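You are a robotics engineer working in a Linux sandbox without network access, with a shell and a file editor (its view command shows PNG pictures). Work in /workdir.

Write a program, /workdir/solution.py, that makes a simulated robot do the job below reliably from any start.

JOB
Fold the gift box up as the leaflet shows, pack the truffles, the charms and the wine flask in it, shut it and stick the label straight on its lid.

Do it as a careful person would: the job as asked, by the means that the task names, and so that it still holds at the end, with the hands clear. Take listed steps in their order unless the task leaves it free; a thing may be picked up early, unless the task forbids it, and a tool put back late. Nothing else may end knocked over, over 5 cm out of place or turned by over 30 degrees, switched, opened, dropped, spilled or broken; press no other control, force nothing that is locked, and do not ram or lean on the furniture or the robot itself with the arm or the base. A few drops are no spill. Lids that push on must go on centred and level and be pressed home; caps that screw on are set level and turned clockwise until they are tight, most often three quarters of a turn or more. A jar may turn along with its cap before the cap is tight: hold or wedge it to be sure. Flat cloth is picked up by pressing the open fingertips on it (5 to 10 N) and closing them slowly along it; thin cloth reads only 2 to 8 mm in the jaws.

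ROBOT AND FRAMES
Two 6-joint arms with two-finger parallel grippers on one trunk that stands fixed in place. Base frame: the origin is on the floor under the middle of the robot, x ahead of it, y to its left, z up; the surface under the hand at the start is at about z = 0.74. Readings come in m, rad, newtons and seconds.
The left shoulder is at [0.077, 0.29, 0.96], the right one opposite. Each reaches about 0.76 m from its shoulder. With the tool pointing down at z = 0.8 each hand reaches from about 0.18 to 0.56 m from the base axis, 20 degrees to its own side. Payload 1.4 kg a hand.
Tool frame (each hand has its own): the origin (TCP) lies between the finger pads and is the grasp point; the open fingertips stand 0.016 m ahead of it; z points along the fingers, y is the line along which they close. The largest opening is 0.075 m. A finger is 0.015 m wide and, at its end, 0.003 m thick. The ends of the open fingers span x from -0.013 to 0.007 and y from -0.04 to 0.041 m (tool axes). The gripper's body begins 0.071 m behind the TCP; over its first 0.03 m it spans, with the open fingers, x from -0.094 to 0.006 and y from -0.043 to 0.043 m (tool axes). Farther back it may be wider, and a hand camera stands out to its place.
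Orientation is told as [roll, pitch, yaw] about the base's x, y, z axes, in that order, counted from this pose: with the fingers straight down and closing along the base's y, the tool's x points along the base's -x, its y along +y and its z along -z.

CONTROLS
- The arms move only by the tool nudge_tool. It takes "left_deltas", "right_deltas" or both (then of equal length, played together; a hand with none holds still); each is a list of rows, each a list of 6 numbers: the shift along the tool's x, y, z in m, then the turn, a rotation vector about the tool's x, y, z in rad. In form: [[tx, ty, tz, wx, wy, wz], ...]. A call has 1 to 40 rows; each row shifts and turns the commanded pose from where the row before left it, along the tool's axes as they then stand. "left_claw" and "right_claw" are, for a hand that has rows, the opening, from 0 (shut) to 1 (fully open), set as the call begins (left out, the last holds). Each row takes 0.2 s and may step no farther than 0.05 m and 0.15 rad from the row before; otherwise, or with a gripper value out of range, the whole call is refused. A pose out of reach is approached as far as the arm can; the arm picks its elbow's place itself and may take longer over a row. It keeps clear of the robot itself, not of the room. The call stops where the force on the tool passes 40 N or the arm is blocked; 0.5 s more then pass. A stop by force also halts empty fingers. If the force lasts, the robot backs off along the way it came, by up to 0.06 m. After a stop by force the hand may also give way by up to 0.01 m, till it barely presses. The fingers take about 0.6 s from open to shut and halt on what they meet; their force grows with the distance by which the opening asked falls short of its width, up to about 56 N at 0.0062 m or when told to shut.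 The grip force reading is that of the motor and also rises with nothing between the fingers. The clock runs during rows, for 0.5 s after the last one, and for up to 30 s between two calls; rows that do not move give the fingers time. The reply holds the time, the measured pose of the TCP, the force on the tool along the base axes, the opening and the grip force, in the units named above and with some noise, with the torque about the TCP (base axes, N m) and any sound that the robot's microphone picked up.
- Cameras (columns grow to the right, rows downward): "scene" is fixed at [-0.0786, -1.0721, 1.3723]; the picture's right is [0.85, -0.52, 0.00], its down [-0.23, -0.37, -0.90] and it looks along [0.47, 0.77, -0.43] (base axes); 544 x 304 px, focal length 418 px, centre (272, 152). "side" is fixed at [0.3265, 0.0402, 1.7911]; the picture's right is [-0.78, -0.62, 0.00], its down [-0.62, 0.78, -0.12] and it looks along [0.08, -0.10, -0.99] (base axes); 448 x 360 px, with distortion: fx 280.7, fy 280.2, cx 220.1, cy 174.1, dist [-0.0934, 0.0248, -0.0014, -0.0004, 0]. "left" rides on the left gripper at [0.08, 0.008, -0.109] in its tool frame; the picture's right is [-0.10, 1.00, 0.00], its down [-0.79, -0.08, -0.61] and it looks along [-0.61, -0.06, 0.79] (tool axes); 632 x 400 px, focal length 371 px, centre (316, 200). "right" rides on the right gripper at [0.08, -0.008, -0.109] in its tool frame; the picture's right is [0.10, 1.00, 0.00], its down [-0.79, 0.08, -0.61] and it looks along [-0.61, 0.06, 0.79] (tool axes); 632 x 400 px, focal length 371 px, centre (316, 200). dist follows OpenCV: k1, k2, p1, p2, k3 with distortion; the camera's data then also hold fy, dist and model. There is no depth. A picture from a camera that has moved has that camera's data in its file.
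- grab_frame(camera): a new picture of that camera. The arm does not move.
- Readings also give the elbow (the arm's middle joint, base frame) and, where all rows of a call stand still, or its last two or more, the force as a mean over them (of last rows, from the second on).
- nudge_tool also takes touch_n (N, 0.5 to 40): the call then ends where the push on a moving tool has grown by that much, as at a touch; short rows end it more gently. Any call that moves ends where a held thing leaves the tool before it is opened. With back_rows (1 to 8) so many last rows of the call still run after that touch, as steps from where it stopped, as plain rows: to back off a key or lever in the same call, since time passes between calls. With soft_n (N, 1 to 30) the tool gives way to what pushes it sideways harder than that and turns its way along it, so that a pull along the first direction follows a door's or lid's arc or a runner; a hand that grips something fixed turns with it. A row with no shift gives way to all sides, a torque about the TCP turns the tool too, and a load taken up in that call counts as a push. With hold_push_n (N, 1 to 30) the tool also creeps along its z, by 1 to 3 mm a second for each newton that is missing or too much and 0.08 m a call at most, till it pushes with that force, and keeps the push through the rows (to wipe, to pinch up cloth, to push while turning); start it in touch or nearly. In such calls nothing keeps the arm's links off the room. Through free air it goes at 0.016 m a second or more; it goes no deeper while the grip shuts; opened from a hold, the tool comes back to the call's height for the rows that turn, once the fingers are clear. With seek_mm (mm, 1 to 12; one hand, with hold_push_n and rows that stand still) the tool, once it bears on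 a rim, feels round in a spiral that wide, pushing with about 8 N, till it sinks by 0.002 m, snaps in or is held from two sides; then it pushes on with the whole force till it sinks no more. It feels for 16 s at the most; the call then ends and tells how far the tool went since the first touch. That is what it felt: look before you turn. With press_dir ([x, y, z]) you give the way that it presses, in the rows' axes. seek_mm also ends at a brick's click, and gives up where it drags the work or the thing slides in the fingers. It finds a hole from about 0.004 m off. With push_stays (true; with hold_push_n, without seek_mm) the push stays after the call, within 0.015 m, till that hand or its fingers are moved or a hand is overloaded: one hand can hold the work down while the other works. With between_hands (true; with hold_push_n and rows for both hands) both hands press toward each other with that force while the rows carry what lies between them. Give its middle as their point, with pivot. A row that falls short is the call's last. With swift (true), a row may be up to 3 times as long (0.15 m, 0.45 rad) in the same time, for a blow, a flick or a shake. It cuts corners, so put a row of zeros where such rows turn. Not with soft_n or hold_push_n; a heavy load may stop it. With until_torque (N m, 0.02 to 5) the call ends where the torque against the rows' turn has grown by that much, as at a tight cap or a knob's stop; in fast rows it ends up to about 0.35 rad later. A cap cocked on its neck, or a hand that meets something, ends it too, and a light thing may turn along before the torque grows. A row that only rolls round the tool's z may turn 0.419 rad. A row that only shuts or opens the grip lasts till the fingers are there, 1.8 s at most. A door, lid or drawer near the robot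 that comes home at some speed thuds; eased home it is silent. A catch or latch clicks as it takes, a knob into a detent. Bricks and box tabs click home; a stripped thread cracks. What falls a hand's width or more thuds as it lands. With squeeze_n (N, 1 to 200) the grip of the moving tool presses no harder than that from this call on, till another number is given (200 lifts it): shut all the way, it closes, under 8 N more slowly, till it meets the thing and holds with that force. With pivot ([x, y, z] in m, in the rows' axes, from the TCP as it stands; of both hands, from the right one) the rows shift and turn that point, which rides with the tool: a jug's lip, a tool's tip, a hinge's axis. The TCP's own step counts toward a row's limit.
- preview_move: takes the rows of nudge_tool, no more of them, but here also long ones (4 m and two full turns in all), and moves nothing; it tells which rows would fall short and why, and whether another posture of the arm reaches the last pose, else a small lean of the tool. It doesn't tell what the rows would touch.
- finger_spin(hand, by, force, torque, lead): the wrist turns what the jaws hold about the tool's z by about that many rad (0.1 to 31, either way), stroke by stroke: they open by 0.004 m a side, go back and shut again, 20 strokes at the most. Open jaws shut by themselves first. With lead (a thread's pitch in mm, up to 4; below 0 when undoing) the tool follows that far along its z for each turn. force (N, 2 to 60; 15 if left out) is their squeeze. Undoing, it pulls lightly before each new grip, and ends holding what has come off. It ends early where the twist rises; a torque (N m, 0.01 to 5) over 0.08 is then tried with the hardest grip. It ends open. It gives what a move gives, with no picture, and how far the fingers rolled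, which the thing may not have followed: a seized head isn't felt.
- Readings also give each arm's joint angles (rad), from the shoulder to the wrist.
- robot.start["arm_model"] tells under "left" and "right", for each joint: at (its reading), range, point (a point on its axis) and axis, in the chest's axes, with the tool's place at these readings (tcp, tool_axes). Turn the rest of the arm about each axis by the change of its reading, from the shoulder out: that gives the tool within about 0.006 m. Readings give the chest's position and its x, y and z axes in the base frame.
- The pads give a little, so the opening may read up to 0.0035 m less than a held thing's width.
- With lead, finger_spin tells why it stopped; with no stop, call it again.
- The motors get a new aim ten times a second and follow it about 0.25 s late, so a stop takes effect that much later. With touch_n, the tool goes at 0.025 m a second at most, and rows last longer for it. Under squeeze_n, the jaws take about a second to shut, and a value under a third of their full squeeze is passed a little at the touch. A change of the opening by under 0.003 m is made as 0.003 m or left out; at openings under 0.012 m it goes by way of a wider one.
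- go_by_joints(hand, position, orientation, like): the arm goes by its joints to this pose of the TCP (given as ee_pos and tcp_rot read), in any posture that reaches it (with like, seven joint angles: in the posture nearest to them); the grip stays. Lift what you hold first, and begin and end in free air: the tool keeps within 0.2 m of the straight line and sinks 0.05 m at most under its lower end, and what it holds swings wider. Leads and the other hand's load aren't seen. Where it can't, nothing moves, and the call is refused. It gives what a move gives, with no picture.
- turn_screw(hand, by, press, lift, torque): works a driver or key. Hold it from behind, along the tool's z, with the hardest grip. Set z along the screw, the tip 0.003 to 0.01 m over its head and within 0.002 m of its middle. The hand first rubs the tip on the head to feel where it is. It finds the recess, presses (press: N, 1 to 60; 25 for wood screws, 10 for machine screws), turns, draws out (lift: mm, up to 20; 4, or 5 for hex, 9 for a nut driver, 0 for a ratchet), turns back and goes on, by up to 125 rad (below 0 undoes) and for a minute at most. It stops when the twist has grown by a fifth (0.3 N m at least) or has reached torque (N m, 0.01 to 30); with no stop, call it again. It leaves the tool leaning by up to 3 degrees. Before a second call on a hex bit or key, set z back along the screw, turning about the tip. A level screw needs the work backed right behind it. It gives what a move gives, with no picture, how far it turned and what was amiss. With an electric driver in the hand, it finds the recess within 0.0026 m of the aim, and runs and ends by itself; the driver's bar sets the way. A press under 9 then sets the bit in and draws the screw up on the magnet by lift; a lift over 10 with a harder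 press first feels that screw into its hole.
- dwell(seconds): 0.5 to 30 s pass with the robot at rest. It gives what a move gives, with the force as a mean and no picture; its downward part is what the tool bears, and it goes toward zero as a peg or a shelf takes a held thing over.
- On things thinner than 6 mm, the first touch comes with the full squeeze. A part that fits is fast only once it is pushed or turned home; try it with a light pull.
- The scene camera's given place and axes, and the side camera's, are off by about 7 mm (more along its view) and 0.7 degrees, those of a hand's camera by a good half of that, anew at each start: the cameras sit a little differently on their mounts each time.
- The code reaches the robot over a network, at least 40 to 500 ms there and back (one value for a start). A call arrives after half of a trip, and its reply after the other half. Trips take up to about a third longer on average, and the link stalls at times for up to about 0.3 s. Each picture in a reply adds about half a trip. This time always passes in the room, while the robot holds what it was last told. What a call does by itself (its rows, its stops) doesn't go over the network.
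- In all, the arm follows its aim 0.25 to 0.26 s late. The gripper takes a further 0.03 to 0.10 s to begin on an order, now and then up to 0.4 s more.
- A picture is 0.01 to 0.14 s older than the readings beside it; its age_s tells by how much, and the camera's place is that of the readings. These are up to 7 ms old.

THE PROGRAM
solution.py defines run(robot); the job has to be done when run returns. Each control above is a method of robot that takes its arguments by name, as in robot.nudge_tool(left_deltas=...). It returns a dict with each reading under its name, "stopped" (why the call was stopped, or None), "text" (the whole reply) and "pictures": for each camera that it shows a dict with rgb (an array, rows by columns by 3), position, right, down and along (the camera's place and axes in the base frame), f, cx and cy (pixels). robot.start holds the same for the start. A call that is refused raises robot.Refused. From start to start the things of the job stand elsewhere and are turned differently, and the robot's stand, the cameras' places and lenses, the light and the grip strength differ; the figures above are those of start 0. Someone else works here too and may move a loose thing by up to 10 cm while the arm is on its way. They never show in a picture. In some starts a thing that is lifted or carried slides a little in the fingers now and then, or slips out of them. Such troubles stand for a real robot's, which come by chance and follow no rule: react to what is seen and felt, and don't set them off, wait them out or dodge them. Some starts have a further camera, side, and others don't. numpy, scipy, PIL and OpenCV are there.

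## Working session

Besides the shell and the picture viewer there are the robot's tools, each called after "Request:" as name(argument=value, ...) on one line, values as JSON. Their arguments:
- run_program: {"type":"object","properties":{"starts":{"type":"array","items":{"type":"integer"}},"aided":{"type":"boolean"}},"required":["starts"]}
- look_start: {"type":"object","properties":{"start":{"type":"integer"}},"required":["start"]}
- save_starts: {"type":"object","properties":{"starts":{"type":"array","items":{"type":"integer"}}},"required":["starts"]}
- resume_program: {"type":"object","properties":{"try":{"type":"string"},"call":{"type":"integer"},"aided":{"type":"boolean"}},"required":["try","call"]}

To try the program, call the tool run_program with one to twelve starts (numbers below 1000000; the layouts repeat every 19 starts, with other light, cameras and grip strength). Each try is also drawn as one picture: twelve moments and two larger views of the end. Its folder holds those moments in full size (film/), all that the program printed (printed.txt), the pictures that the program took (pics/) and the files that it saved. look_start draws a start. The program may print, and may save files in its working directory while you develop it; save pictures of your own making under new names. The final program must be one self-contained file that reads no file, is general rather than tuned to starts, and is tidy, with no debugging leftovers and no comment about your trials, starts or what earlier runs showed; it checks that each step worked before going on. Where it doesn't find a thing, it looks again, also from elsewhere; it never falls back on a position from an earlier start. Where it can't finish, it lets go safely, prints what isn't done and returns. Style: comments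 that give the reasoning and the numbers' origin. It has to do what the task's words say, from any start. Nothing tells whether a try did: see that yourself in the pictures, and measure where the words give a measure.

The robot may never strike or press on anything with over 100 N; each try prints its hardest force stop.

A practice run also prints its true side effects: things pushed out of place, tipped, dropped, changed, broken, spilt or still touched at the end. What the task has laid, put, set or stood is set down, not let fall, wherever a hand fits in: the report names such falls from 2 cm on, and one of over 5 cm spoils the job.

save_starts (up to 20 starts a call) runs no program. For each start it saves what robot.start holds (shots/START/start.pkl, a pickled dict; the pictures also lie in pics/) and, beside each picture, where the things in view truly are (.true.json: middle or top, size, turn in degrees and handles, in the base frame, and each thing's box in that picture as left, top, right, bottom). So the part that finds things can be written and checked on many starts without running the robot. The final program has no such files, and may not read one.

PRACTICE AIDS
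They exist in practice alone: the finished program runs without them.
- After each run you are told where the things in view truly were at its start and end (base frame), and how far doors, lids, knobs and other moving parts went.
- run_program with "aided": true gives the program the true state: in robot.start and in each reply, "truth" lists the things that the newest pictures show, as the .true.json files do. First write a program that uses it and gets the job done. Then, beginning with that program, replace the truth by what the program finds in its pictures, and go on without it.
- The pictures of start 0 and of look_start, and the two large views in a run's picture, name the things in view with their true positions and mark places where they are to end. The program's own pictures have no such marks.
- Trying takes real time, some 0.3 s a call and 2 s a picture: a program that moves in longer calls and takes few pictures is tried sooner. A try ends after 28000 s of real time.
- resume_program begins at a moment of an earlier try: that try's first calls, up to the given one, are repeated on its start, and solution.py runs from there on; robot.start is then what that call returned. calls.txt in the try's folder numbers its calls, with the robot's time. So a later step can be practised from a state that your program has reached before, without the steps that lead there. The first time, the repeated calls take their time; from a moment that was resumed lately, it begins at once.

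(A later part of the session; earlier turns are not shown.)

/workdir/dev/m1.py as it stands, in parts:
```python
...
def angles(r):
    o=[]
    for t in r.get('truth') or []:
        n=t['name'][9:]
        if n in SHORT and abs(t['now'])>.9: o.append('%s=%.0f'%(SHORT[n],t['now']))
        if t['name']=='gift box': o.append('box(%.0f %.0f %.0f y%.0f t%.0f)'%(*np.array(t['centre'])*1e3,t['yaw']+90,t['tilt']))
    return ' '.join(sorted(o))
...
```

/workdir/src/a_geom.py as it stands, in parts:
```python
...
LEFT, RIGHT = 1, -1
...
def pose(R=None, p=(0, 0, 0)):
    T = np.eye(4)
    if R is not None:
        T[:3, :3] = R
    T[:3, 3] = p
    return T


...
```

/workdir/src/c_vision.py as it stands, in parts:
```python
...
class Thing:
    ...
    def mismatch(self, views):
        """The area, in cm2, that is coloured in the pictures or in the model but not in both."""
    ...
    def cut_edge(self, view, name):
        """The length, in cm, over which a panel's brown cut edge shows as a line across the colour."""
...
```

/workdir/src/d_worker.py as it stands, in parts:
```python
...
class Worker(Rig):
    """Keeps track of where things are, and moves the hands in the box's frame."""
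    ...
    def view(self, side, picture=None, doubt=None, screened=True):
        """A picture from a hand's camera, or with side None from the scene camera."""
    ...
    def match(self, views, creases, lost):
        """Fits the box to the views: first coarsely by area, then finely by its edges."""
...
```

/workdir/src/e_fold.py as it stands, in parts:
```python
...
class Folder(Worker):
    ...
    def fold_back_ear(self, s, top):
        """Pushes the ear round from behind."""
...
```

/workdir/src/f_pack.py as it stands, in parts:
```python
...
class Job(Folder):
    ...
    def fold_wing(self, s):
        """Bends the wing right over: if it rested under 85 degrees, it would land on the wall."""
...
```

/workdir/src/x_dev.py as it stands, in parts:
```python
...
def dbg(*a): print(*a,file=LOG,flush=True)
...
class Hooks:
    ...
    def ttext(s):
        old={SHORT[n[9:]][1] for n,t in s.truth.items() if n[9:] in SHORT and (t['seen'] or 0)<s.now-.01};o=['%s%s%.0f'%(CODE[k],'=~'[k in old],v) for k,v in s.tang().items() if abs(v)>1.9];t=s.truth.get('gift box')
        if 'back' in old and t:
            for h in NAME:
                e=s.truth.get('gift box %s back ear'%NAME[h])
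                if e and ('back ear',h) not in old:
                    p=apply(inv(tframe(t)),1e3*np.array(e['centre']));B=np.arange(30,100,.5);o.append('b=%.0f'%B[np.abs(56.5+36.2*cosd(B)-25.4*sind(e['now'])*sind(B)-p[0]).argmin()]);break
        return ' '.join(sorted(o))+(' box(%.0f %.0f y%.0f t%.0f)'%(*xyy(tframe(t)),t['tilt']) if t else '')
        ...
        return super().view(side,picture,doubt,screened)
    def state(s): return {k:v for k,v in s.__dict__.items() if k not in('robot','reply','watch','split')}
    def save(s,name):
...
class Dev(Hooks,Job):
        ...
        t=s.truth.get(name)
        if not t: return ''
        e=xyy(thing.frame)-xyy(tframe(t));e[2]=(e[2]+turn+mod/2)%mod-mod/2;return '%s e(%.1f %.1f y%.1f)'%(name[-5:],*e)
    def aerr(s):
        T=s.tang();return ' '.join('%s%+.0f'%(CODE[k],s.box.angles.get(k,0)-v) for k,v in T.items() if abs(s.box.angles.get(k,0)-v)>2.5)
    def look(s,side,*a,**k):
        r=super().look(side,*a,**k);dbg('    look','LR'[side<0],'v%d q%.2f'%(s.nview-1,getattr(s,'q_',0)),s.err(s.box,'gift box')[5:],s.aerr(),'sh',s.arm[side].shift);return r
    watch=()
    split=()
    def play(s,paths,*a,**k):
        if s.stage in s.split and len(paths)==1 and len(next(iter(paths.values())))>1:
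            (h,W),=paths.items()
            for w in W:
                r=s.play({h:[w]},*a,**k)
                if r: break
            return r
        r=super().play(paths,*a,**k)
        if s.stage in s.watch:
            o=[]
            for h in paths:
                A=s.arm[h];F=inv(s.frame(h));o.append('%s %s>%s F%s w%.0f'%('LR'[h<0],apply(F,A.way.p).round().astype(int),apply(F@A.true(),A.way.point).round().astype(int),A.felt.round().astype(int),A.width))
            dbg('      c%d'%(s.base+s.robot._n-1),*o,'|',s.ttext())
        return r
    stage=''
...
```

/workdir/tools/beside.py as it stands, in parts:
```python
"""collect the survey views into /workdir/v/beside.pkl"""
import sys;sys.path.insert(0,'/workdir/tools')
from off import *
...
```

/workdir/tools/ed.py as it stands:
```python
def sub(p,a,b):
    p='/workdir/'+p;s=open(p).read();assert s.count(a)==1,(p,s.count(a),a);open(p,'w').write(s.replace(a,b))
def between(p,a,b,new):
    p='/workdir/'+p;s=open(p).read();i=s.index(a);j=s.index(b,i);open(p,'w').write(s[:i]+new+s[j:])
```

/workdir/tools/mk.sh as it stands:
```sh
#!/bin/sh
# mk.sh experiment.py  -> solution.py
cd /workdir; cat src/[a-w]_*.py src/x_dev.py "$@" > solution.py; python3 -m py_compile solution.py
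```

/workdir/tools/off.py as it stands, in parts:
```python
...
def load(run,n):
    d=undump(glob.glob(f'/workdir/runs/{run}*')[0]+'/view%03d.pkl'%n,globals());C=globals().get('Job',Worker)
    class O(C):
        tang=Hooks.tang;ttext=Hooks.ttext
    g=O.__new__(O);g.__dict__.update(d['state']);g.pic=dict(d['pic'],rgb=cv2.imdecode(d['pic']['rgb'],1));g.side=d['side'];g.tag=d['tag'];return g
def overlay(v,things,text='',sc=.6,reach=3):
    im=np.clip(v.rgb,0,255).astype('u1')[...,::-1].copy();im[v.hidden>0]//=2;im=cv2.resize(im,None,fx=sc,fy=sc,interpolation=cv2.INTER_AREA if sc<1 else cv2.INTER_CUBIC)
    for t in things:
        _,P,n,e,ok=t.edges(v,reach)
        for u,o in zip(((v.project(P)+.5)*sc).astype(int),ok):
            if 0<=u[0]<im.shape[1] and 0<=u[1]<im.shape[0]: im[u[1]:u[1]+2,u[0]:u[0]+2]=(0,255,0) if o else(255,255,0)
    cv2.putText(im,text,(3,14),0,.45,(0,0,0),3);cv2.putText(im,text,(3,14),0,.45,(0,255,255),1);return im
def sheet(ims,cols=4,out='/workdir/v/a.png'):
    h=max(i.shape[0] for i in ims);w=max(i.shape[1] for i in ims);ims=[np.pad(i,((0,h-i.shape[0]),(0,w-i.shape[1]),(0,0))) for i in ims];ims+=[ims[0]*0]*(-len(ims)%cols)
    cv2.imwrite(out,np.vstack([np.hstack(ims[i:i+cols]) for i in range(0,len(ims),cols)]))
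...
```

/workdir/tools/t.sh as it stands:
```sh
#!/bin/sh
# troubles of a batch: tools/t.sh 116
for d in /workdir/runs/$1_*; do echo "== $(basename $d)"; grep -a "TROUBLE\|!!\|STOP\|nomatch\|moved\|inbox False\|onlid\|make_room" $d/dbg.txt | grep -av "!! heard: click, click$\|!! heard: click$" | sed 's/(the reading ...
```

```bash
cd /workdir; tools/t.sh 121 170; echo; tail -22 runs/121_start159/dbg.txt | cut -c1-190
```

```text
== 121_start152
87 c37 make_room L | box(431 -88 y-12 t0)
    onlid v99 [ 1.8  3.6 -1.0] true [ -1.1 -16.1  -1.0]
    onlid v101 [0.3 1.4 1.1] true [ -1.1 -16.1  -1.0]
== 121_start155
96 c37 make_room L | box(371 -82 y-25 t0)
101 c46 make_room L | box(371 -82 y-25 t0)
713 c312 fold_wing R TROUBLE the crease has not stayed bent | box(369 4 y21 t0)
744 c324 fold_wing R TROUBLE the crease has not stayed bent | box(370 4 y21 t0)
775 c336 fold_wing R TROUBLE the crease has not stayed bent | box(370 4 y21 t0)
STOP shutting the box folding a wing: the crease has not stayed bent
== 121_start156
100 c37 make_room R | box(370 -122 y24 t0)
106 c47 make_room R | box(370 -122 y24 t0)
   !! stopped in row 3 (right hand):  43 N 
125 c33 lift_front  TROUBLE stopped in row 3 (right hand):  43 N 
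137 c63 make_room R | box(369 -122 y24 t0)
   !! stopped in row 32 (right hand):  40 N 
218 c88 flip  TROUBLE stopped in row 32 (right hand):  40 N 
    nomatch v30 0.64
   !! heard: click, click stopped in row 3 (left hand):  41 N 
   !! stopped in row 6 (left hand): the held thing left the tool; the commanded pose is now the measured one
    onlid v105 [2.3 1.4 1.0] true [  0.4 -17.7  -1.0]
    onlid v107 [2.2 1.5 1.1] true [  0.7 -16.7  -1.0]
== 121_start157
88 c37 make_room L | box(393 -76 y-23 t0)
   !! stopped in row 13 (left hand): the held thing left the tool; the commanded pose is now the measured one
    onlid v99 [ 3.1  4.1 -3.2] true [  1.1 -17.4  -1.0]
    onlid v101 [2.7 2.0 0.1] true [  1.1 -17.4  -1.0]
== 121_start158
80 c37 make_room L | box(442 -18 y-30 t0)
   !! stopped in row 3 (right hand):  40 N 
90 c33 lift_front  TROUBLE stopped in row 3 (right hand):  40 N 
100 c49 make_room L | box(442 -18 y-30 t0)
708 c316 fold_wing R TROUBLE the crease has not stayed bent | box(340 25 y15 t0)
   !! stopped in row 13 (left hand): the held thing left the tool; the commanded pose is now the measured one
    onlid v105 [-2.5 -2.6 -0.3] true [ -2.9 -19.9  -2.0]
    onlid v107 [-2.6 -2.7 -0.3] true [ -2.9 -19.9  -2.0]
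== 121_start159
89 c37 make_room R | box(383 24 y20 t0)
255 c97 fold_back_ear L  TROUBLE the crease has not stayed bent | box(337 -25 y-1 t0)
289 c109 fold_back_ear L  TROUBLE the crease has not stayed bent | box(337 -25 y-1 t0)
323 c121 fold_back_ear L  TROUBLE the crease has not stayed bent | box(337 -25 y-1 t0)
STOP folding the ears in folding an ear: the crease has not stayed bent
== 121_start160
82 c37 make_room R | box(369 -36 y31 t0)
   !! left hand : row 5 (row 5: the arm would meet the robot's body; short by 0.006 m and 0.017 rad)
   !! left hand : row 1 (row 1: the arm would meet the robot's body; short by 0.015 m and 0.052 rad)
   !! left hand : row 1 (row 1: the arm would meet the robot's body; short by 0.015 m and 0.052 rad)
177 c76 overfold_front  TROUBLE a pose is out of reach | box(306 -40 y1 t0)
177 c76 set_front  TROUBLE a pose is out of reach | box(306 -40 y1 t0)
STOP raising the front and back walls a pose is out of reach
== 121_start166
92 c37 make_room R | box(362 0 y16 t0)
   !! the right forearm leant on something, up to 12 N
   !! the left forearm leant on something, up to 4 N
   !! stopped in row 4 (left hand):  41 N 
   !! heard: click, click stopped in row 5 (left hand):  46 N 
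775 c299 fold_wing R TROUBLE the crease has not stayed bent | box(357 -9 y17 t0)
810 c311 fold_wing R TROUBLE the crease has not stayed bent | box(357 -9 y17 t0)
844 c323 fold_wing R TROUBLE the crease has not stayed bent | box(357 -9 y17 t0)
STOP shutting the box folding a wing: the crease has not stayed bent

    look L v22 q1.00  e(-13.9 9.5 y0.7)  sh [-2.3 -3.7 -1.2]
125 c33 lift_front  | F~71 box(386 22 y21 t0)
138 c56 carry R   | F=82 box(343 -28 y-1 t1)
    look L v24 q0.99  e(-11.6 8.7 y0.9)  sh [-6.2 -4.8 -1.7]
    look L v26 q0.99  e(-12.3 9.6 y1.1)  sh [-7.0 -3.0 -1.7]
185 c62 flip  | B~66 F~89 box(335 -31 y-2 t0)
209 c78 overfold_front  | B~58 F=90 b=61 lfe=-4 lo=2 rfe=-4 box(334 -27 y-2 t3)
    look L v28 q0.99  e(-12.0 10.1 y1.1) rfe-4 sh [-5.2 -3.5 -0.9]
220 c78 set_front  | B=61 F=89 lfe=-4 rfe=-4 box(334 -27 y-2 t0)
SAVED s2 call 93 t=220
226 c93 carry R   | B=61 F=90 lfe=-4 rfe=-4 box(337 -25 y-1 t0)
    look L v30 q0.99  e(-11.5 10.5 y0.4) rfe-4 sh [-6.0 -2.8 -1.3]
    look L v32 q0.95  e(-11.5 9.7 y0.3) lbe+77 rfe-4 L+3 sh [-5.6 -1.3 -1.4]
255 c97 fold_back_ear L  TROUBLE the crease has not stayed bent | B~61 F~90 lfe~-4 rfe~-4 box(337 -25 y-1 t0)
    look L v34 q0.99  e(-11.7 10.6 y0.3) rfe-4 sh [-5.9 -2.4 -1.3]
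    look L v36 q0.94  e(-11.5 9.6 y0.4) lbe+77 rfe-4 L+4 sh [-5.7 -1.6 -1.1]
289 c109 fold_back_ear L  TROUBLE the crease has not stayed bent | B~61 F~90 lfe~-4 rfe~-4 box(337 -25 y-1 t0)
    look L v38 q0.99  e(-11.6 10.9 y0.4) rfe-4 sh [-5.8 -2.7 -1.8]
    look L v40 q0.94  e(-11.5 9.6 y0.4) lbe+77 rfe-4 L+4 sh [-5.5 -1.4 -1.0]
323 c121 fold_back_ear L  TROUBLE the crease has not stayed bent | B~61 F~90 lfe~-4 rfe~-4 box(337 -25 y-1 t0)
    look L v42 q0.99  e(-11.5 10.6 y0.4) rfe-4 L+3 sh [-6.1 -2.7 -1.4]
STOP folding the ears in folding an ear: the crease has not stayed bent
```

```bash
cd /workdir && for s in 155 158 166; do echo == $s; grep -a -B4 -A3 -m1 "fold_wing R TROUBLE" runs/121_start$s/dbg.txt | cut -c1-200 | sed 's/B[=~]89 F[=~][0-9]* //; s/[lr][bf]e[=~]90 //g; s/[lr][iot][=~][0-9]* //g'; done; grep -a " cal \|survey" runs/121*/dbg.txt | cut -c6-150
```

```text
== 155
    look L v77 q1.00  e(-2.1 -3.5 y-0.9) li+3 rt-3 ri+4 sh [-1.4  2.7  0.3]
685 c308 carry L   | box(369 4 y21 t0)
    look R v79 q0.97  e(-1.4 -1.7 y-0.5) rt-3 ri+4 lt-3 sh [ 0.7 -3.3  1.7]
    look R v81 q0.97  e(-1.2 -1.3 y-0.7) L+3 rt-3 ri+4 lt-3 sh [ 1.1 -3.2  1.5]
713 c312 fold_wing R TROUBLE the crease has not stayed bent | L~-6 rw~94 box(369 4 y21 t0)
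    settle off 2.9
    look R v83 q0.98  e(-0.9 -1.8 y-0.7) rt-3 ri+4 rw-42 lt-3 sh [ 1.4 -3.2  1.8]
    settle off 2.5
== 158
680 c311 carry L   | box(341 26 y15 t0)
    look R v79 q0.98  e(7.5 -3.4 y-0.9) rt-3 ri+4 sh [-2.1 -0.8 -2.2]
    settle off 2.6
    look R v81 q0.97  e(9.3 -2.3 y-1.6) rt-3 ri+4 lt-3 L+5 sh [ 0.5 -0.8 -0.6]
708 c316 fold_wing R TROUBLE the crease has not stayed bent | L~-6 rw~91 box(340 25 y15 t0)
    settle off 3.1
    look R v83 q0.96  e(8.6 -2.4 y-1.9) rt-3 ri+4 lt-3 rw-25 B-3 L+4 sh [-0.3 -1.1  0.0]
    settle off 3.7
== 166
    look L v73 q1.00  e(9.8 15.1 y2.6) li+3 ri+4 rt-3 sh [-0.3  2.3 -1.5]
744 c294 carry L   | L=3 box(357 -9 y17 t0)
    look R v75 q0.86  e(7.4 15.8 y2.5) lt-3 ri+4 rt-3 sh [-2.3 -3.3 -0.5]
    look R v77 q0.86  e(7.6 16.3 y2.8) lt-3 ri+4 rt-3 rw+76 sh [-0.7 -2.8  1.0]
775 c299 fold_wing R TROUBLE the crease has not stayed bent | rw~15 box(357 -9 y17 t0)
    look R v79 q0.87  e(7.1 16.0 y2.3) lt-3 ri+4 rt-3 B-4 L+4 sh [-1.1 -2.9  0.9]
    look R v81 q0.87  e(7.2 15.9 y2.3) lt-3 ri+4 rt-3 B-4 L+6 rw+77 sh [-1.4 -3.1  1.2]
810 c311 fold_wing R TROUBLE the crease has not stayed bent | rw~15 box(357 -9 y17 t0)
121_start152/dbg.txt:64 cal t box e(0.1 -0.7 y-0.3) [ 0.8  0.4 -0.2 -0.4  2.4  0.6] [ 0.1  0.1 -0.2  0.2  0.6  2.6]
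121_start152/dbg.txt:81 survey  tray e(4.2 3.9 y-0.7) eeder e(13.5 -6.3 y0.7)
121_start155/dbg.txt:61 cal t box e(-4.4 -2.8 y-0.6) [ 1.5  0.4 -0.4 -0.4  2.1  1.4] [ 0.1  0.3 -0.0  0.9  0.6 -2.7]
121_start155/dbg.txt:76 survey  tray e(5.0 -1.9 y-1.3) eeder e(-6.9 -5.2 y-0.1)
121_start156/dbg.txt:62 cal t box e(-4.7 -4.0 y-0.5) [ 0.6  0.9 -1.0  0.8  0.7  4.1] [-0.9 -0.6  0.8  0.8 -0.5 -0.3]
121_start156/dbg.txt:79 survey  tray e(-3.1 -5.9 y-1.2) eeder e(-14.8 -3.7 y-0.3)
121_start157/dbg.txt:64 cal t box e(-0.1 -3.0 y-0.3) [ 0.3  0.1  0.1 -0.8 -0.9 -1.9] [-1.1  0.1  0.1  0.5 -0.7  4.5]
121_start157/dbg.txt:82 survey  tray e(3.9 2.7 y-1.3) eeder e(-4.5 -3.3 y-0.1)
121_start158/dbg.txt:59 cal t box e(7.5 -4.7 y-0.9) [ 2.3 -0.5  0.2 -3.6  2.9 -1.6] [-0.6  0.3 -0.6 -0.9 -0.5 -2.8]
121_start158/dbg.txt:74 survey  tray e(16.2 -5.4 y-0.8) eeder e(17.6 -14.1 y0.2)
121_start159/dbg.txt:66 cal t box e(-13.8 9.5 y1.3) [-0.9  0.8  2.2 -1.3 -2.5  1.3] [ 2.2 -0.5  0.9  0.0  0.8  1.1]
121_start159/dbg.txt:83 survey  tray e(-6.3 4.6 y0.6) eeder e(3.9 8.2 y1.6)
121_start160/dbg.txt:60 cal t box e(6.0 8.0 y0.9) [-2.1  0.5 -0.3  0.6 -1.3 -2.7] [ 1.0 -1.3  1.1 -4.1 -1.8  1.6]
121_start160/dbg.txt:76 survey  tray e(-2.8 16.0 y1.0) eeder e(30.6 7.8 y2.9)
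121_start166/dbg.txt:68 cal t box e(8.8 17.1 y2.1) [-2.1  1.1 -1.0  2.3  2.8 -1.7] [ 2.9 -1.2  0.9 -6.7 -0.1  1.6]
121_start166/dbg.txt:86 survey  tray e(-11.4 22.0 y2.1) eeder e(19.3 20.0 y2.3)
```

```bash
cd /workdir && cat > /tmp/a.py <<'E'
import sys;sys.path.insert(0,'/workdir/tools')
from off import *
ims=[]
for run,ns in (('121_start155',(81,82)),('121_start158',(81,82)),('121_start166',(77,78))):
    V=[]
    for n in ns:
        g=load(run,n);V.append(Worker.view(g,g.side,g.pic))
    g.box.angles[('wing',-1)]=92
    Worker.match(g,V,{('wing',-1):7,'lid':4},0)
    a0=g.box.angles[('wing',-1)];o=[]
    ims+= [overlay(v,[g.box],run[9:],.65 if v is V[0] else .75) for v in V]
    for t in range(-10,125,10):
        g.box.angles[('wing',-1)]=t
        o.append('%d:%.0f/%.0f/%.1f'%(t,g.box.mismatch(V[:1]),g.box.mismatch(V[1:]),g.box.cut_edge(V[0],('wing',-1))))
    print(run,a0,g.box.angles['lid'],*o)
sheet(ims,2)
E
python3 /tmp/a.py
```

```text
121_start155 92.31750472328883 -2.7198909595556895 -10:127/123/0.6 0:103/120/0.5 10:77/117/0.3 20:53/114/0.3 30:46/112/0.3 40:46/109/0.5 50:46/105/0.7 60:46/104/0.7 70:46/104/1.0 80:46/104/0.7 90:45/104/0.5 100:45/104/0.3 110:45/104/0.2 120:45/104/0.1
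121_start158 90.99200188403377 -0.5230506903708858 -10:110/110/0.2 0:87/100/0.2 10:65/98/0.2 20:46/98/0.1 30:45/98/0.0 40:45/98/0.0 50:45/98/0.0 60:45/98/0.3 70:45/98/0.2 80:45/98/0.2 90:45/98/0.1 100:46/98/0.1 110:46/99/0.0 120:46/98/0.0
121_start166 91.14931108397796 0.7497556557230447 -10:131/86/0.3 0:109/76/0.2 10:86/70/0.6 20:77/69/0.2 30:80/69/0.1 40:80/69/0.1 50:80/69/0.1 60:80/69/0.5 70:80/69/0.4 80:80/69/0.5 90:80/69/0.3 100:80/69/0.2 110:80/69/0.1 120:80/68/0.1
```

View /workdir/v/a.png

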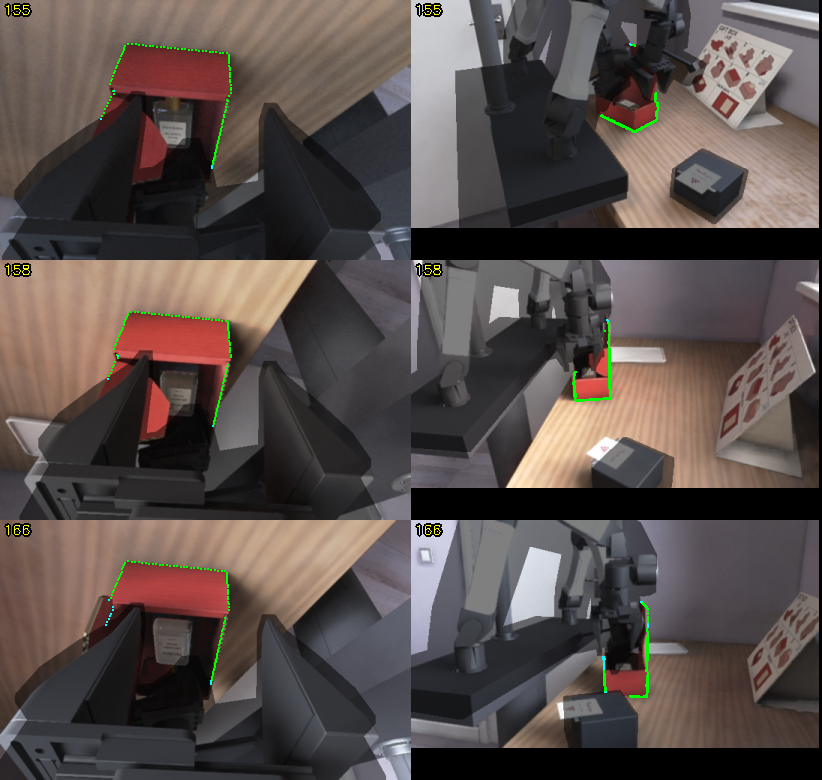

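```bash
cd /workdir && PYTHONPATH=tools python3 - <<'E'
from ed import *
sub('src/x_dev.py',"""            dbg('      c%d'%(s.base+s.robot._n-1),*o,'|',s.ttext())
""","""            if s.snap: s.view(next(iter(paths)));o.append('v%d'%s.nview)
            dbg('      c%d'%(s.base+s.robot._n-1),*o,'|',s.ttext())
""")
sub('src/x_dev.py',"    split=()\n","    split=();snap=False\n")
sub('src/x_dev.py',"'watch','split')","'watch','split','snap')")
E
cat > dev/k2.py <<'E'

def run(robot):
    ear=robot.start['time_s']<400
    g=Dev(robot,*(('121_start159/c97',97) if ear else ('121_start166/c299',299)))
    g.watch=g.split=('fold_back_ear','fold_wing');g.snap=True
    try: g.fold_back_ear(LEFT,138) if ear else g.fold_wing(RIGHT)
    except Trouble as t: print(t)
E
tools/mk.sh dev/k2.py; sed -n '/^def _make_panels/,/^def panel_poses/p' src/a_geom.py; sed -n '/^def attitude/,/^class/p' src/a_geom.py
```

```text
def _make_panels():
    """name: (parent, point on the crease, axis that folds it up, flat outline)."""
    panels = {
        "floor": (None, None, None, _both([(-56.5, 93.4), (56.5, 93.4)])),
        "front": ("floor", (-56.5, 0), (0, 1), _both([(-127.5, 90), (-56.5, 90)])),
        "back": ("floor", (56.5, 0), (0, -1), _both([(56.5, 90), (127.5, 90)])),
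        "lid": ("back", (127.5, 0), (0, -1), _both([(127.5, 82), (237, 82)])),
        "tuck": ("lid", (237, 0), (0, -1),
                 _both([(237, 77), (278, 77), (289, 74), (297, 66), (300, 55)])),
    }
    ear = [(60, 90), (60, 140.8), (110, 140.8), (123.3, 117), (125.5, 90)]
    wing = [(129, 82), (131, 92), (135.5, 103), (142.7, 113.5), (152, 124), (163, 134),
            (175.5, 143), (208, 143), (230, 82)]
    for s in (LEFT, RIGHT):
        for name, parent, y, outline in (
                ("front ear", "front", 90, [(-x, y) for x, y in ear]),
                ("back ear", "back", 90, ear),
                ("wing", "lid", 82, wing),
                ("outer", "floor", 93.4, [(-58.4, 93.4), (-58.4, 164.4), (58.4, 164.4), (58.4, 93.4)]),
                ("top", ("outer", s), 164.4, [(-54.6, 164.4), (-54.6, 171.2), (54.6, 171.2), (54.6, 164.4)]),
                ("inner", ("top", s), 171.2,
                 [(-54.6, 171.2), (-51, 239.5), (51, 239.5), (54.6, 171.2)])):
            panels[name, s] = (parent, (0, s * y), (s, 0), [(u, s * v) for u, v in outline])
    return panels


PANELS = _make_panels()
CARD = (-0.2, 2.8)                      # heights of the flat card's two red faces


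def panel_poses(angles, panels=PANELS):
def attitude(yaw, lean_x=0.0, lean_y=0.0):
    """Fingers down and turned by yaw; then the wrist leans toward +X and +Y."""
    return expm(np.radians([-lean_y, lean_x, 0])) @ turn_z(yaw) @ FINGERS_DOWN


class Chain:
```

Request:
resume_program(try="121_start159", call=97, aided=true)

```text
start 159: the program ran to its end; ended at 272 s after 31 calls; force stops 0; side effects: gift box front is still touched; picture: runs/122_start159/film.png
truly, at the start (base frame, m): gift box middle [0.383, 0.024, 0.741], turned -70.0 degrees; truffles middle [0.388, 0.352, 0.753], turned 74.0 degrees; gift box inside top [0.387, 0.026, 0.743], turned -70.0 degrees; charms middle [0.47, 0.328, 0.753], turned 74.0 degrees; wine flask middle [0.307, 0.376, 0.755], turned 164.0 degrees; label middle [0.395, -0.358, 0.815], turned -105.0 degrees; gift tray middle [0.388, 0.352, 0.746], turned 74.0 degrees; label feeder middle [0.437, -0.369, 0.777], turned -105.0 degrees; gift box left inner wall middle [0.313, 0.218, 0.741], turned to 0.0 degrees (shut 90.0, open 0.0); gift box left wall top middle [0.326, 0.182, 0.741], turned to 0.0 degrees (shut 90.0, open 0.0); gift box left outer wall middle [0.339, 0.146, 0.741], turned to -0.0 degrees (shut 90.0, open 0.0); gift box left back ear middle [0.429, 0.164, 0.741], turned to 0.0 degrees (shut 90.0, open 0.0); gift box left lid wing middle [0.517, 0.189, 0.741], turned to 0.0 degrees (shut 90.0, open 0.0); gift box left front ear middle [0.259, 0.101, 0.741], turned to -0.0 degrees (shut 90.0, open 0.0); gift box right inner wall middle [0.454, -0.169, 0.741], turned to 0.0 degrees (shut 90.0, open 0.0); gift box back wall middle [0.47, 0.056, 0.741], turned to -0.0 degrees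 (shut 90.0, open 0.0)
truly, at the end (base frame, m): gift box middle [0.337, -0.025, 0.741], turned -91.0 degrees; truffles middle [0.388, 0.352, 0.753], turned 74.0 degrees; gift box inside top [0.341, -0.025, 0.743], turned -91.0 degrees; charms middle [0.47, 0.328, 0.753], turned 74.0 degrees; wine flask middle [0.307, 0.376, 0.755], turned 164.0 degrees; label middle [0.395, -0.358, 0.815], turned -105.0 degrees; gift box right front ear middle [0.276, -0.139, 0.776], turned to -4.1 degrees (shut 90.0, open 0.0); gift box front wall middle [0.281, -0.024, 0.777], turned to 89.9 degrees (shut 90.0, open 0.0); gift box right outer wall middle [0.334, -0.154, 0.742], turned to 0.2 degrees (shut 90.0, open 0.0); gift box right wall top middle [0.333, -0.193, 0.742], turned to -0.1 degrees (shut 90.0, open 0.0); gift box right back ear middle [0.407, -0.142, 0.771], turned to 0.1 degrees (shut 90.0, open 0.0); gift box left front ear middle [0.282, 0.091, 0.776], turned to -4.1 degrees (shut 90.0, open 0.0); gift box back wall middle [0.411, -0.027, 0.773], turned to 61.3 degrees (shut 90.0, open 0.0); gift box right inner wall middle [0.332, -0.231, 0.742], turned to -0.1 degrees (shut 90.0, open 0.0); gift box left lid wing middle [0.457, 0.08, 0.852], turned to 0.7 degrees (shut 90.0, open 0.0); gift box left wall top middle [0.341, 0.143, 0.742], turned to 0.3 degrees (shut 90.0, open 0.0)
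truly, parts that move: gift box left inner wall turns from 90 (shut) to 0 (open) degrees: 0 at the start, 0 to 0 on the way, -0 at the end; gift box left wall top turns from 90 (shut) to 0 (open) degrees: 0 at the start, 0 to 0.3 on the way, 0.3 at the end; gift box left outer wall turns from 90 (shut) to 0 (open) degrees: -0 at the start, -0.4 to 2.4 on the way, 0.2 at the end; gift box left back ear turns from 90 (shut) to 0 (open) degrees: 0 at the start, -0.5 to 0.2 on the way, 0.1 at the end; gift box left lid wing turns from 90 (shut) to 0 (open) degrees: 0 at the start, 0 to 0.8 on the way, 0.7 at the end; gift box left front ear turns from 90 (shut) to 0 (open) degrees: -0 at the start, -16.4 to -0 on the way, -4.1 at the end; gift box right inner wall turns from 90 (shut) to 0 (open) degrees: 0 at the start, -0.1 to 0 on the way, -0.1 at the end; gift box back wall turns from 90 (shut) to 0 (open) degrees: -0 at the start, -0 to 140.1 on the way, 61.3 at the end
the crease has not stayed bent
```

Request:
resume_program(try="121_start166", call=299, aided=true)

```text
start 166: the program ran to its end; ended at 794 s after 31 calls; force stops 2, the hardest at 46 N; side effects: gift box left side is still touched; gift box left inner is still touched; picture: runs/123_start166/film.png
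truly, at the start (base frame, m): gift box middle [0.362, 0.0, 0.741], turned -74.0 degrees; truffles middle [0.394, 0.405, 0.753], turned -72.0 degrees; gift box inside top [0.366, 0.001, 0.743], turned -74.0 degrees; charms middle [0.313, 0.379, 0.753], turned -72.0 degrees; wine flask middle [0.475, 0.43, 0.755], turned 18.0 degrees; label middle [0.341, -0.348, 0.815], turned -60.0 degrees; label feeder middle [0.378, -0.327, 0.777], turned -60.0 degrees; gift box left inner wall middle [0.307, 0.199, 0.741], turned to 0.0 degrees (shut 90.0, open 0.0); gift box left wall top middle [0.317, 0.162, 0.741], turned to 0.0 degrees (shut 90.0, open 0.0); gift box left outer wall middle [0.327, 0.125, 0.741], turned to -0.0 degrees (shut 90.0, open 0.0); gift box right inner wall middle [0.417, -0.198, 0.741], turned to 0.0 degrees (shut 90.0, open 0.0); gift box left back ear middle [0.418, 0.135, 0.741], turned to 0.0 degrees (shut 90.0, open 0.0); gift tray middle [0.394, 0.405, 0.746], turned -72.0 degrees; gift box left front ear middle [0.244, 0.087, 0.741], turned to -0.0 degrees (shut 90.0, open 0.0); gift box right wall top middle [0.407, -0.161, 0.741], turned to 0.0 degrees (shut 90.0, open 0.0); gift box right front ear middle [0.306, -0.135, 0.741], turned to -0.0 degrees (shut 90.0, open 0.0)
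truly, at the end (base frame, m): gift box middle [0.357, -0.009, 0.741], turned -73.0 degrees; truffles middle [0.354, -0.005, 0.751], turned -74.0 degrees; gift box inside top [0.361, -0.008, 0.743], turned -73.0 degrees; charms middle [0.359, -0.011, 0.768], turned -74.0 degrees; wine flask middle [0.357, -0.006, 0.786], turned 16.0 degrees; label middle [0.341, -0.348, 0.815], turned -60.0 degrees; gift box left front ear middle [0.301, 0.068, 0.776], turned to 89.6 degrees (shut 90.0, open 0.0); gift box left inner wall middle [0.332, 0.074, 0.777], turned to 87.6 degrees (shut 90.0, open 0.0); gift box left outer wall middle [0.33, 0.08, 0.777], turned to 90.0 degrees (shut 90.0, open 0.0); gift box left wall top middle [0.331, 0.077, 0.812], turned to 92.8 degrees (shut 90.0, open 0.0); gift box left back ear middle [0.361, 0.086, 0.776], turned to 89.6 degrees (shut 90.0, open 0.0); gift box front wall middle [0.302, -0.025, 0.777], turned to 89.6 degrees (shut 90.0, open 0.0); gift box right lid wing middle [0.433, -0.098, 0.867], turned to 16.8 degrees (shut 90.0, open 0.0); gift box right wall top middle [0.383, -0.095, 0.812], turned to 93.2 degrees (shut 90.0, open 0.0); gift box back wall middle [0.411, 0.007, 0.777], turned to 89.4 degrees (shut 90.0, open 0.0); gift box left lid wing middle [0.379, 0.111, 0.867], turned to 0.4 degrees (shut 90.0, open 0.0)
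truly, parts that move: gift box left inner wall turns from 90 (shut) to 0 (open) degrees: 0 at the start, 0 to 112.3 on the way, 87.6 at the end; gift box left wall top turns from 90 (shut) to 0 (open) degrees: 0 at the start, 0 to 94.6 on the way, 92.8 at the end; gift box left outer wall turns from 90 (shut) to 0 (open) degrees: -0 at the start, -0.7 to 90.4 on the way, 90 at the end; gift box right inner wall turns from 90 (shut) to 0 (open) degrees: 0 at the start, -4.8 to 111.6 on the way, 86.2 at the end; gift box left back ear turns from 90 (shut) to 0 (open) degrees: 0 at the start, 0 to 129.8 on the way, 89.6 at the end; gift box left front ear turns from 90 (shut) to 0 (open) degrees: -0 at the start, -20.3 to 147.2 on the way, 89.6 at the end; gift box right wall top turns from 90 (shut) to 0 (open) degrees: 0 at the start, -5.4 to 99.1 on the way, 93.2 at the end; gift box right front ear turns from 90 (shut) to 0 (open) degrees: -0 at the start, -20.3 to 144.1 on the way, 89.5 at the end
the crease has not stayed bent
```

```bash
cd /workdir; for r in 122_start159 123_start166; do cut -c1-170 runs/$r/dbg.txt | sed 's/B[=~]89 F[=~][0-9]* //; s/[lr][bf]e[=~]90 //g; s/[lr][iot][=~][0-9]* //g; s/box(.*//'; done
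cat > /tmp/a.py <<'E'
import sys;sys.path.insert(0,'/workdir/tools')
from off import *
ims=[]
for run,ks in (('122_start159',(1,2,3,4,5,6)),('123_start166',(2,3,4,5,6,7))):
    fs=sorted(glob.glob(f'runs/{run}/view*.pkl'))
    for k in ks:
        n=int(fs[k][-7:-4]);g=load(run,n);v=Worker.view(g,g.side,g.pic)
        v.T=pose(None,g.arm[g.side].shift)@v.T
        ims.append(overlay(v,[g.box],str(n),.62))
sheet(ims,3)
E
python3 /tmp/a.py
```

```text
      c99 L [ 75 208  85]>[ 76 208  85] F[0 0 1] w0 v32 | B~61 F~90 lfe~-4 rfe~-4 
      c101 L [ 85 158  31]>[ 85 159  31] F[-4  0  2] w0 v33 | B~61 F~90 lfe~-4 rfe~-4 
      c103 L [ 85 128  15]>[ 85 128  15] F[1 0 2] w0 v34 | B~61 F~90 lfe~-4 rfe~-4 
      c105 L [ 70 128  24]>[ 66 127  24] F[ 2  0 -1] w0 v35 | B~61 F~90 lfe~-4 rfe~-4 
      c107 L [ 62 128  28]>[ 55 128  27] F[1 0 0] w0 v36 | B~61 F~90 lfe~-4 rfe~-4 
      c109 L [ 42 125  28]>[ 32 122  29] F[ 2  0 -2] w0 v37 | B~61 F~90 lfe~-4 rfe~-4 
      c111 L [ 26 113  28]>[ 21 110  29] F[ 1  0 -1] w0 v38 | B~61 F~90 lfe~-4 rfe~-4 
      c113 L [18 95 28]>[16 92 31] F[ 2  0 -2] w0 v39 | B~61 F~90 lfe~-4 rfe~-4 
      c115 L [21 78 29]>[23 75 33] F[-1  1  1] w0 v40 | B~61 F~90 lfe~-4 rfe~-4 
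      c117 L [30 65 30]>[35 63 35] F[-1  1  1] w0 v41 | B~61 F~90 lfe~-4 rfe~-4 
      c120 L [20 82 29]>[20 82 29] F[-1  0 -2] w0 v42 | B~61 F~90 lfe~-4 rfe~-4 
      c122 L [ 20 106  28]>[ 21 106  28] F[-1  0  0] w0 v43 | B~61 F~90 lfe~-4 rfe~-4 
      c124 L [ 10 176  98]>[ 11 177  97] F[ 1  0 -2] w0 v44 | B~61 F~90 lfe~-4 rfe~-4 
      c126 L [-30 150 145]>[-30 149 145] F[2 0 0] w75 v45 | B~61 F~90 lfe~-4 rfe~-4 
    look L v46 q0.95  e(-11.5 9.3 y0.3) lbe+77 rfe-4 L+3 sh [-5.1 -0.9 -0.4]
270 c97 fold_back_ear L  TROUBLE the crease has not stayed bent | B~61 F~90 lfe~-4 rfe~-4 
      c301 R [  56 -205  152]>[  54 -207  153] F[-1  0  1] w0 v77 | L~3 
      c303 R [  76 -175  144]>[  72 -177  145] F[-7  0  0] w0 v78 | L~3 
      c305 R [  76 -130  132]>[  75 -132  134] F[-4 -1 -1] w0 v79 | L~3 
      c307 R [  61 -130  133]>[  66 -132  134] F[-3  1  0] w0 v80 | L~3 rw~17 
      c309 R [  32 -126  130]>[  21 -123  127] F[-1  0 -1] w0 v81 | L~3 rw~18 
      c311 R [  16 -110  130]>[   6 -107  132] F[-2  0 -1] w0 v82 | L~3 rw~20 
      c313 R [ 11 -87 133]>[  7 -81 137] F[ 3  0 -2] w0 v83 | L~3 rw~20 
      c315 R [ 19 -62 136]>[ 19 -59 141] F[ 3  0 -1] w0 v84 | L~3 rw~20 
      c317 R [ 37 -44 136]>[ 40 -45 142] F[ 1 -1  1] w0 v85 | L~3 rw~20 
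      c319 R [ 43 -42 137]>[ 49 -44 142] F[-3 -2  0] w0 v86 | rw~17 
      c322 R [ 15 -62 133]>[ 15 -63 132] F[ 1  0 -1] w0 v87 | L~2 rw~17 
      c324 R [  12 -101  133]>[  13 -103  133] F[-3  2  1] w0 v88 | L~2 rw~17 
      c326 R [  -8 -161  153]>[  -8 -164  153] F[-3  1  0] w0 v89 | L~2 rw~17 
      c328 R [ -30 -150  145]>[ -31 -151  144] F[1 0 0] w75 v90 | L~2 rw~17 
    look R v91 q0.86  e(7.5 15.9 y2.7) lt-3 ri+4 rt-3 rw+74 sh [-0.8 -2.8  0.7]
792 c299 fold_wing R TROUBLE the crease has not stayed bent | L~2 rw~17 
```

View /workdir/v/a.png

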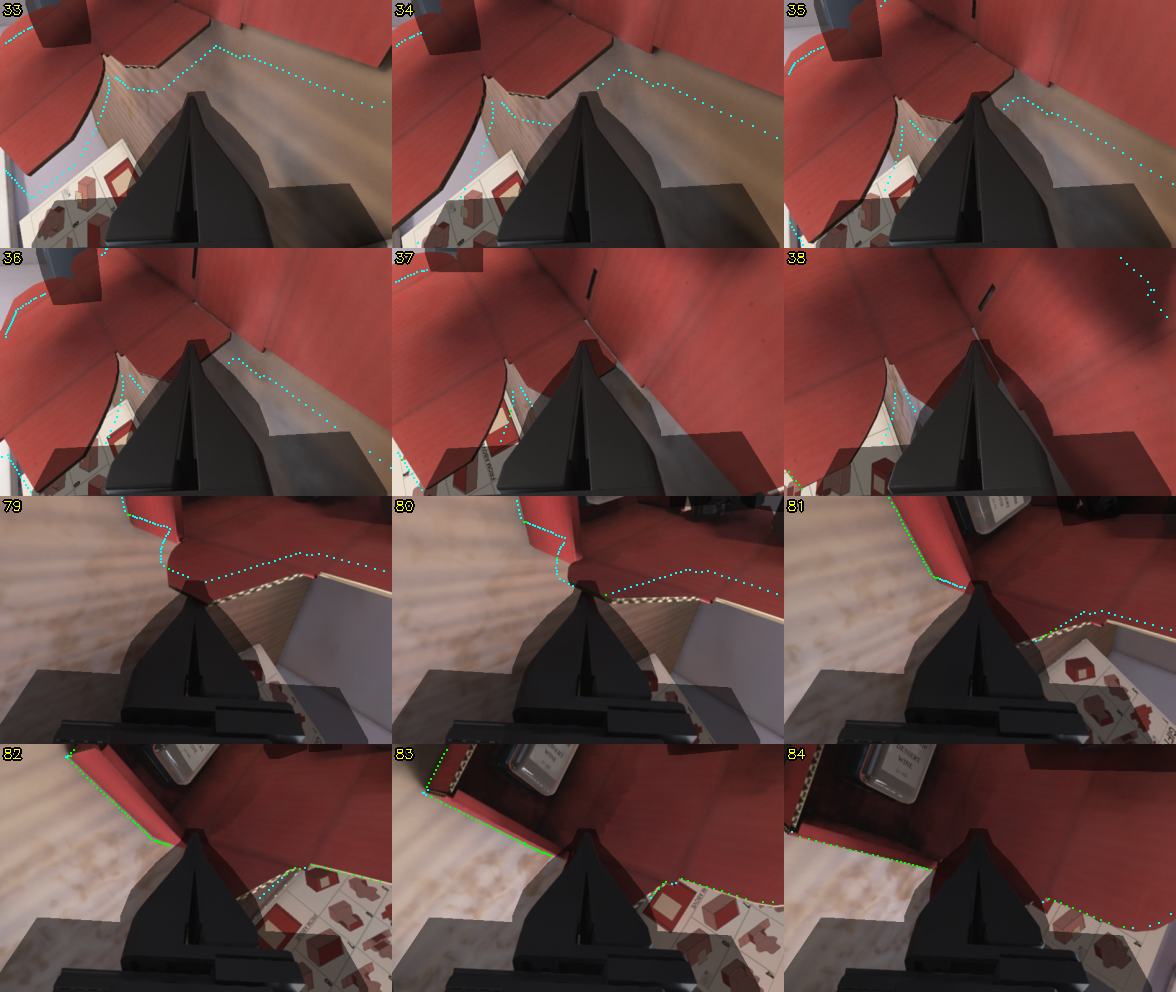

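```bash
cd /workdir && grep -a " cal " runs/1[012]*/dbg.txt | sed 's/.*start\([0-9]*\).*cal t box/\1/' | awk '{printf "%2d %s\n",$1%19,$0}' | sort -n | tr -s ' ' | cut -c1-120
```

```text
 0 133 e(-1.9 2.0 y0.2) [ 0.5 0.4 0.5 -0.9 2.5 0.3] [ 0.8 -0.1 -0.1 0.1 1.1 2.6]
 0 152 e(0.1 -0.7 y-0.3) [ 0.8 0.4 -0.2 -0.4 2.4 0.6] [ 0.1 0.1 -0.2 0.2 0.6 2.6]
 0 57 e(-1.1 -0.7 y-0.3) [ 1.0 0.5 -0.3 -0.1 2.6 0.8] [ 0.2 -0.2 0.1 0.0 0.9 2.3]
 1 115 e(-3.9 -1.1 y-0.8) [ 1.8 -0.2 0.4 -0.7 2.6 -0.2] [-0.0 0.1 0.3 0.8 0.7 0.1]
 1 96 e(-3.6 -0.1 y-0.7) [ 1.7 -0.5 0.7 -0.8 2.7 0.1] [0.0 0.1 0.3 0.6 0.7 0.2]
 2 135 e(1.4 2.8 y0.3) [-0.4 -0.4 0.5 -0.5 -0.9 -0.9] [ 2.1 0.5 -0.9 -1.5 3.0 -3.6]
 2 78 e(-0.1 0.9 y-0.3) [-0.1 -0.2 0.3 -0.4 -0.9 -1.2] [ 1.8 0.4 -0.6 -1.2 2.3 -2.6]
 3 155 e(-4.4 -2.8 y-0.6) [ 1.5 0.4 -0.4 -0.4 2.1 1.4] [ 0.1 0.3 -0.0 0.9 0.6 -2.7]
 3 60 e(-3.7 -2.8 y-0.8) [ 1.6 0.5 -0.6 -0.2 2.2 1.1] [-0.2 0.3 0.0 0.7 0.2 -2.4]
 4 137 e(-4.9 -4.9 y-0.5) [ 0.8 0.8 -0.9 0.6 1.0 4.0] [-0.9 -0.7 0.9 0.7 -0.3 0.0]
 4 156 e(-4.7 -4.0 y-0.5) [ 0.6 0.9 -1.0 0.8 0.7 4.1] [-0.9 -0.6 0.8 0.8 -0.5 -0.3]
 4 61 e(-4.4 -4.2 y-0.5) [ 0.5 0.9 -0.8 0.6 0.7 4.6] [-0.9 -0.8 0.9 0.6 -0.6 0.3]
 4 80 e(-4.2 -3.6 y-0.4) [ 0.4 0.8 -0.9 0.8 0.5 4.1] [-0.8 -0.8 1.1 0.2 -0.6 0.2]
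 5 157 e(-0.1 -3.0 y-0.3) [ 0.3 0.1 0.1 -0.8 -0.9 -1.9] [-1.1 0.1 0.1 0.5 -0.7 4.5]
 5 81 e(-1.9 -3.6 y-0.4) [ 0.4 -0.0 0.3 -0.9 -0.9 -1.6] [-1.0 -0.0 0.1 0.7 -0.5 4.7]
 6 158 e(7.5 -4.7 y-0.9) [ 2.3 -0.5 0.2 -3.6 2.9 -1.6] [-0.6 0.3 -0.6 -0.9 -0.5 -2.8]
 6 82 e(9.9 -8.6 y-1.3) [ 2.4 -0.4 -1.0 -1.9 3.2 -1.8] [-1.1 0.4 -0.7 -0.8 -0.6 -3.2]
 7 102 e(-2.0 -1.2 y0.0) [-0.9 0.8 -0.7 1.3 -2.2 0.3] [ 0.1 -0.1 0.3 0.4 0.8 0.7]
 7 140 e(-2.7 -2.5 y-0.1) [-1.0 0.9 -0.8 1.5 -2.5 0.0] [-0.0 -0.4 0.7 0.3 0.6 -0.1]
 7 159 e(-13.8 9.5 y1.3) [-0.9 0.8 2.2 -1.3 -2.5 1.3] [ 2.2 -0.5 0.9 0.0 0.8 1.1]
 8 103 e(7.7 9.7 y1.3) [-2.3 0.5 -0.2 0.6 -1.5 -2.7] [ 1.2 -0.8 0.2 -3.7 -1.5 1.4]
 8 160 e(6.0 8.0 y0.9) [-2.1 0.5 -0.3 0.6 -1.3 -2.7] [ 1.0 -1.3 1.1 -4.1 -1.8 1.6]
 9 142 e(4.8 7.7 y1.1) [-1.0 1.1 -1.1 1.4 0.9 -2.6] [ 0.8 -0.9 0.4 -1.8 0.0 5.0]
 9 66 e(4.2 6.7 y0.8) [-0.7 1.2 -1.4 1.6 1.3 -2.9] [ 0.7 -0.8 0.8 -2.3 -0.2 5.5]
 9 66 e(4.8 7.1 y0.8) [-0.8 1.3 -1.4 1.7 1.3 -3.0] [ 0.8 -0.7 0.6 -2.3 -0.2 5.5]
10 105 e(-7.8 -5.4 y-2.4) [ 2.4 0.3 -0.3 -1.0 1.0 -0.1] [-3.0 0.6 0.6 3.1 -1.8 1.7]
10 124 e(-7.2 -6.4 y-2.5) [ 2.4 0.2 -0.4 -1.1 0.9 -0.0] [-3.2 0.7 0.6 3.3 -1.8 1.5]
11 106 e(-1.0 10.0 y1.7) [-0.9 0.3 0.1 2.1 0.9 -1.1] [ 1.9 -0.3 0.1 -2.0 -0.0 -1.9]
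11 125 e(-0.3 9.6 y1.5) [-0.9 0.5 -0.2 2.2 0.8 -1.6] [ 1.9 -0.2 0.2 -2.0 0.1 -1.5]
11 68 e(-0.2 7.5 y1.5) [-0.6 0.7 -0.5 2.2 1.2 -1.5] [ 2.0 -0.2 0.0 -1.9 0.6 -1.4]
12 107 e(-6.3 1.2 y0.1) [-0.5 0.9 -0.8 2.4 -0.9 -1.8] [-0.4 0.3 -0.0 1.3 -0.9 2.5]
13 127 e(-13.1 4.2 y1.0) [-0.8 0.7 -0.0 3.8 -1.4 -7.7] [ 1.1 -0.3 0.4 1.6 1.3 6.2]
13 146 e(-11.7 4.4 y0.9) [-1.0 0.7 -0.1 3.8 -1.6 -8.1] [0.8 0.1 0.1 1.7 0.9 6.0]
14 128 e(8.3 16.7 y2.3) [-2.1 0.9 -0.7 2.1 2.9 -0.6] [ 3.2 -1.3 0.9 -6.5 0.3 1.0]
14 147 e(9.7 16.8 y2.2) [-2.2 0.9 -0.7 1.9 2.8 -1.2] [ 3.0 -1.0 0.7 -6.5 0.1 1.5]
14 166 e(8.8 17.1 y2.1) [-2.1 1.1 -1.0 2.3 2.8 -1.7] [ 2.9 -1.2 0.9 -6.7 -0.1 1.6]
15 129 e(-1.4 -1.3 y-0.0) [ 0.1 0.6 -0.2 1.1 1.8 8.4] [-0.1 -0.6 0.6 -0.7 -0.2 -0.3]
16 130 e(-6.7 2.0 y-0.3) [ 0.7 0.4 -0.1 1.2 1.1 -3.7] [ 0.3 0.3 -0.1 1.0 -0.5 -1.6]
17 150 e(-0.2 1.6 y0.5) [-0.2 1.1 -0.8 1.2 1.3 2.0] [ 1.2 -0.7 0.6 -1.3 1.3 -1.4]
17 74 e(-0.4 1.5 y0.4) [ 0.1 0.7 -0.5 0.9 1.9 1.5] [ 1.1 -1.1 1.1 -1.7 1.2 -1.7]
17 93 e(0.1 3.1 y0.4) [-0.2 1.2 -1.1 1.7 1.6 0.8] [ 1.1 -0.8 0.3 -1.1 1.4 -1.9]
18 132 e(-5.1 1.3 y0.2) [-0.7 1.1 -0.7 2.8 0.2 1.1] [ 1.7 -0.1 0.1 -0.3 1.4 -2.4]
```

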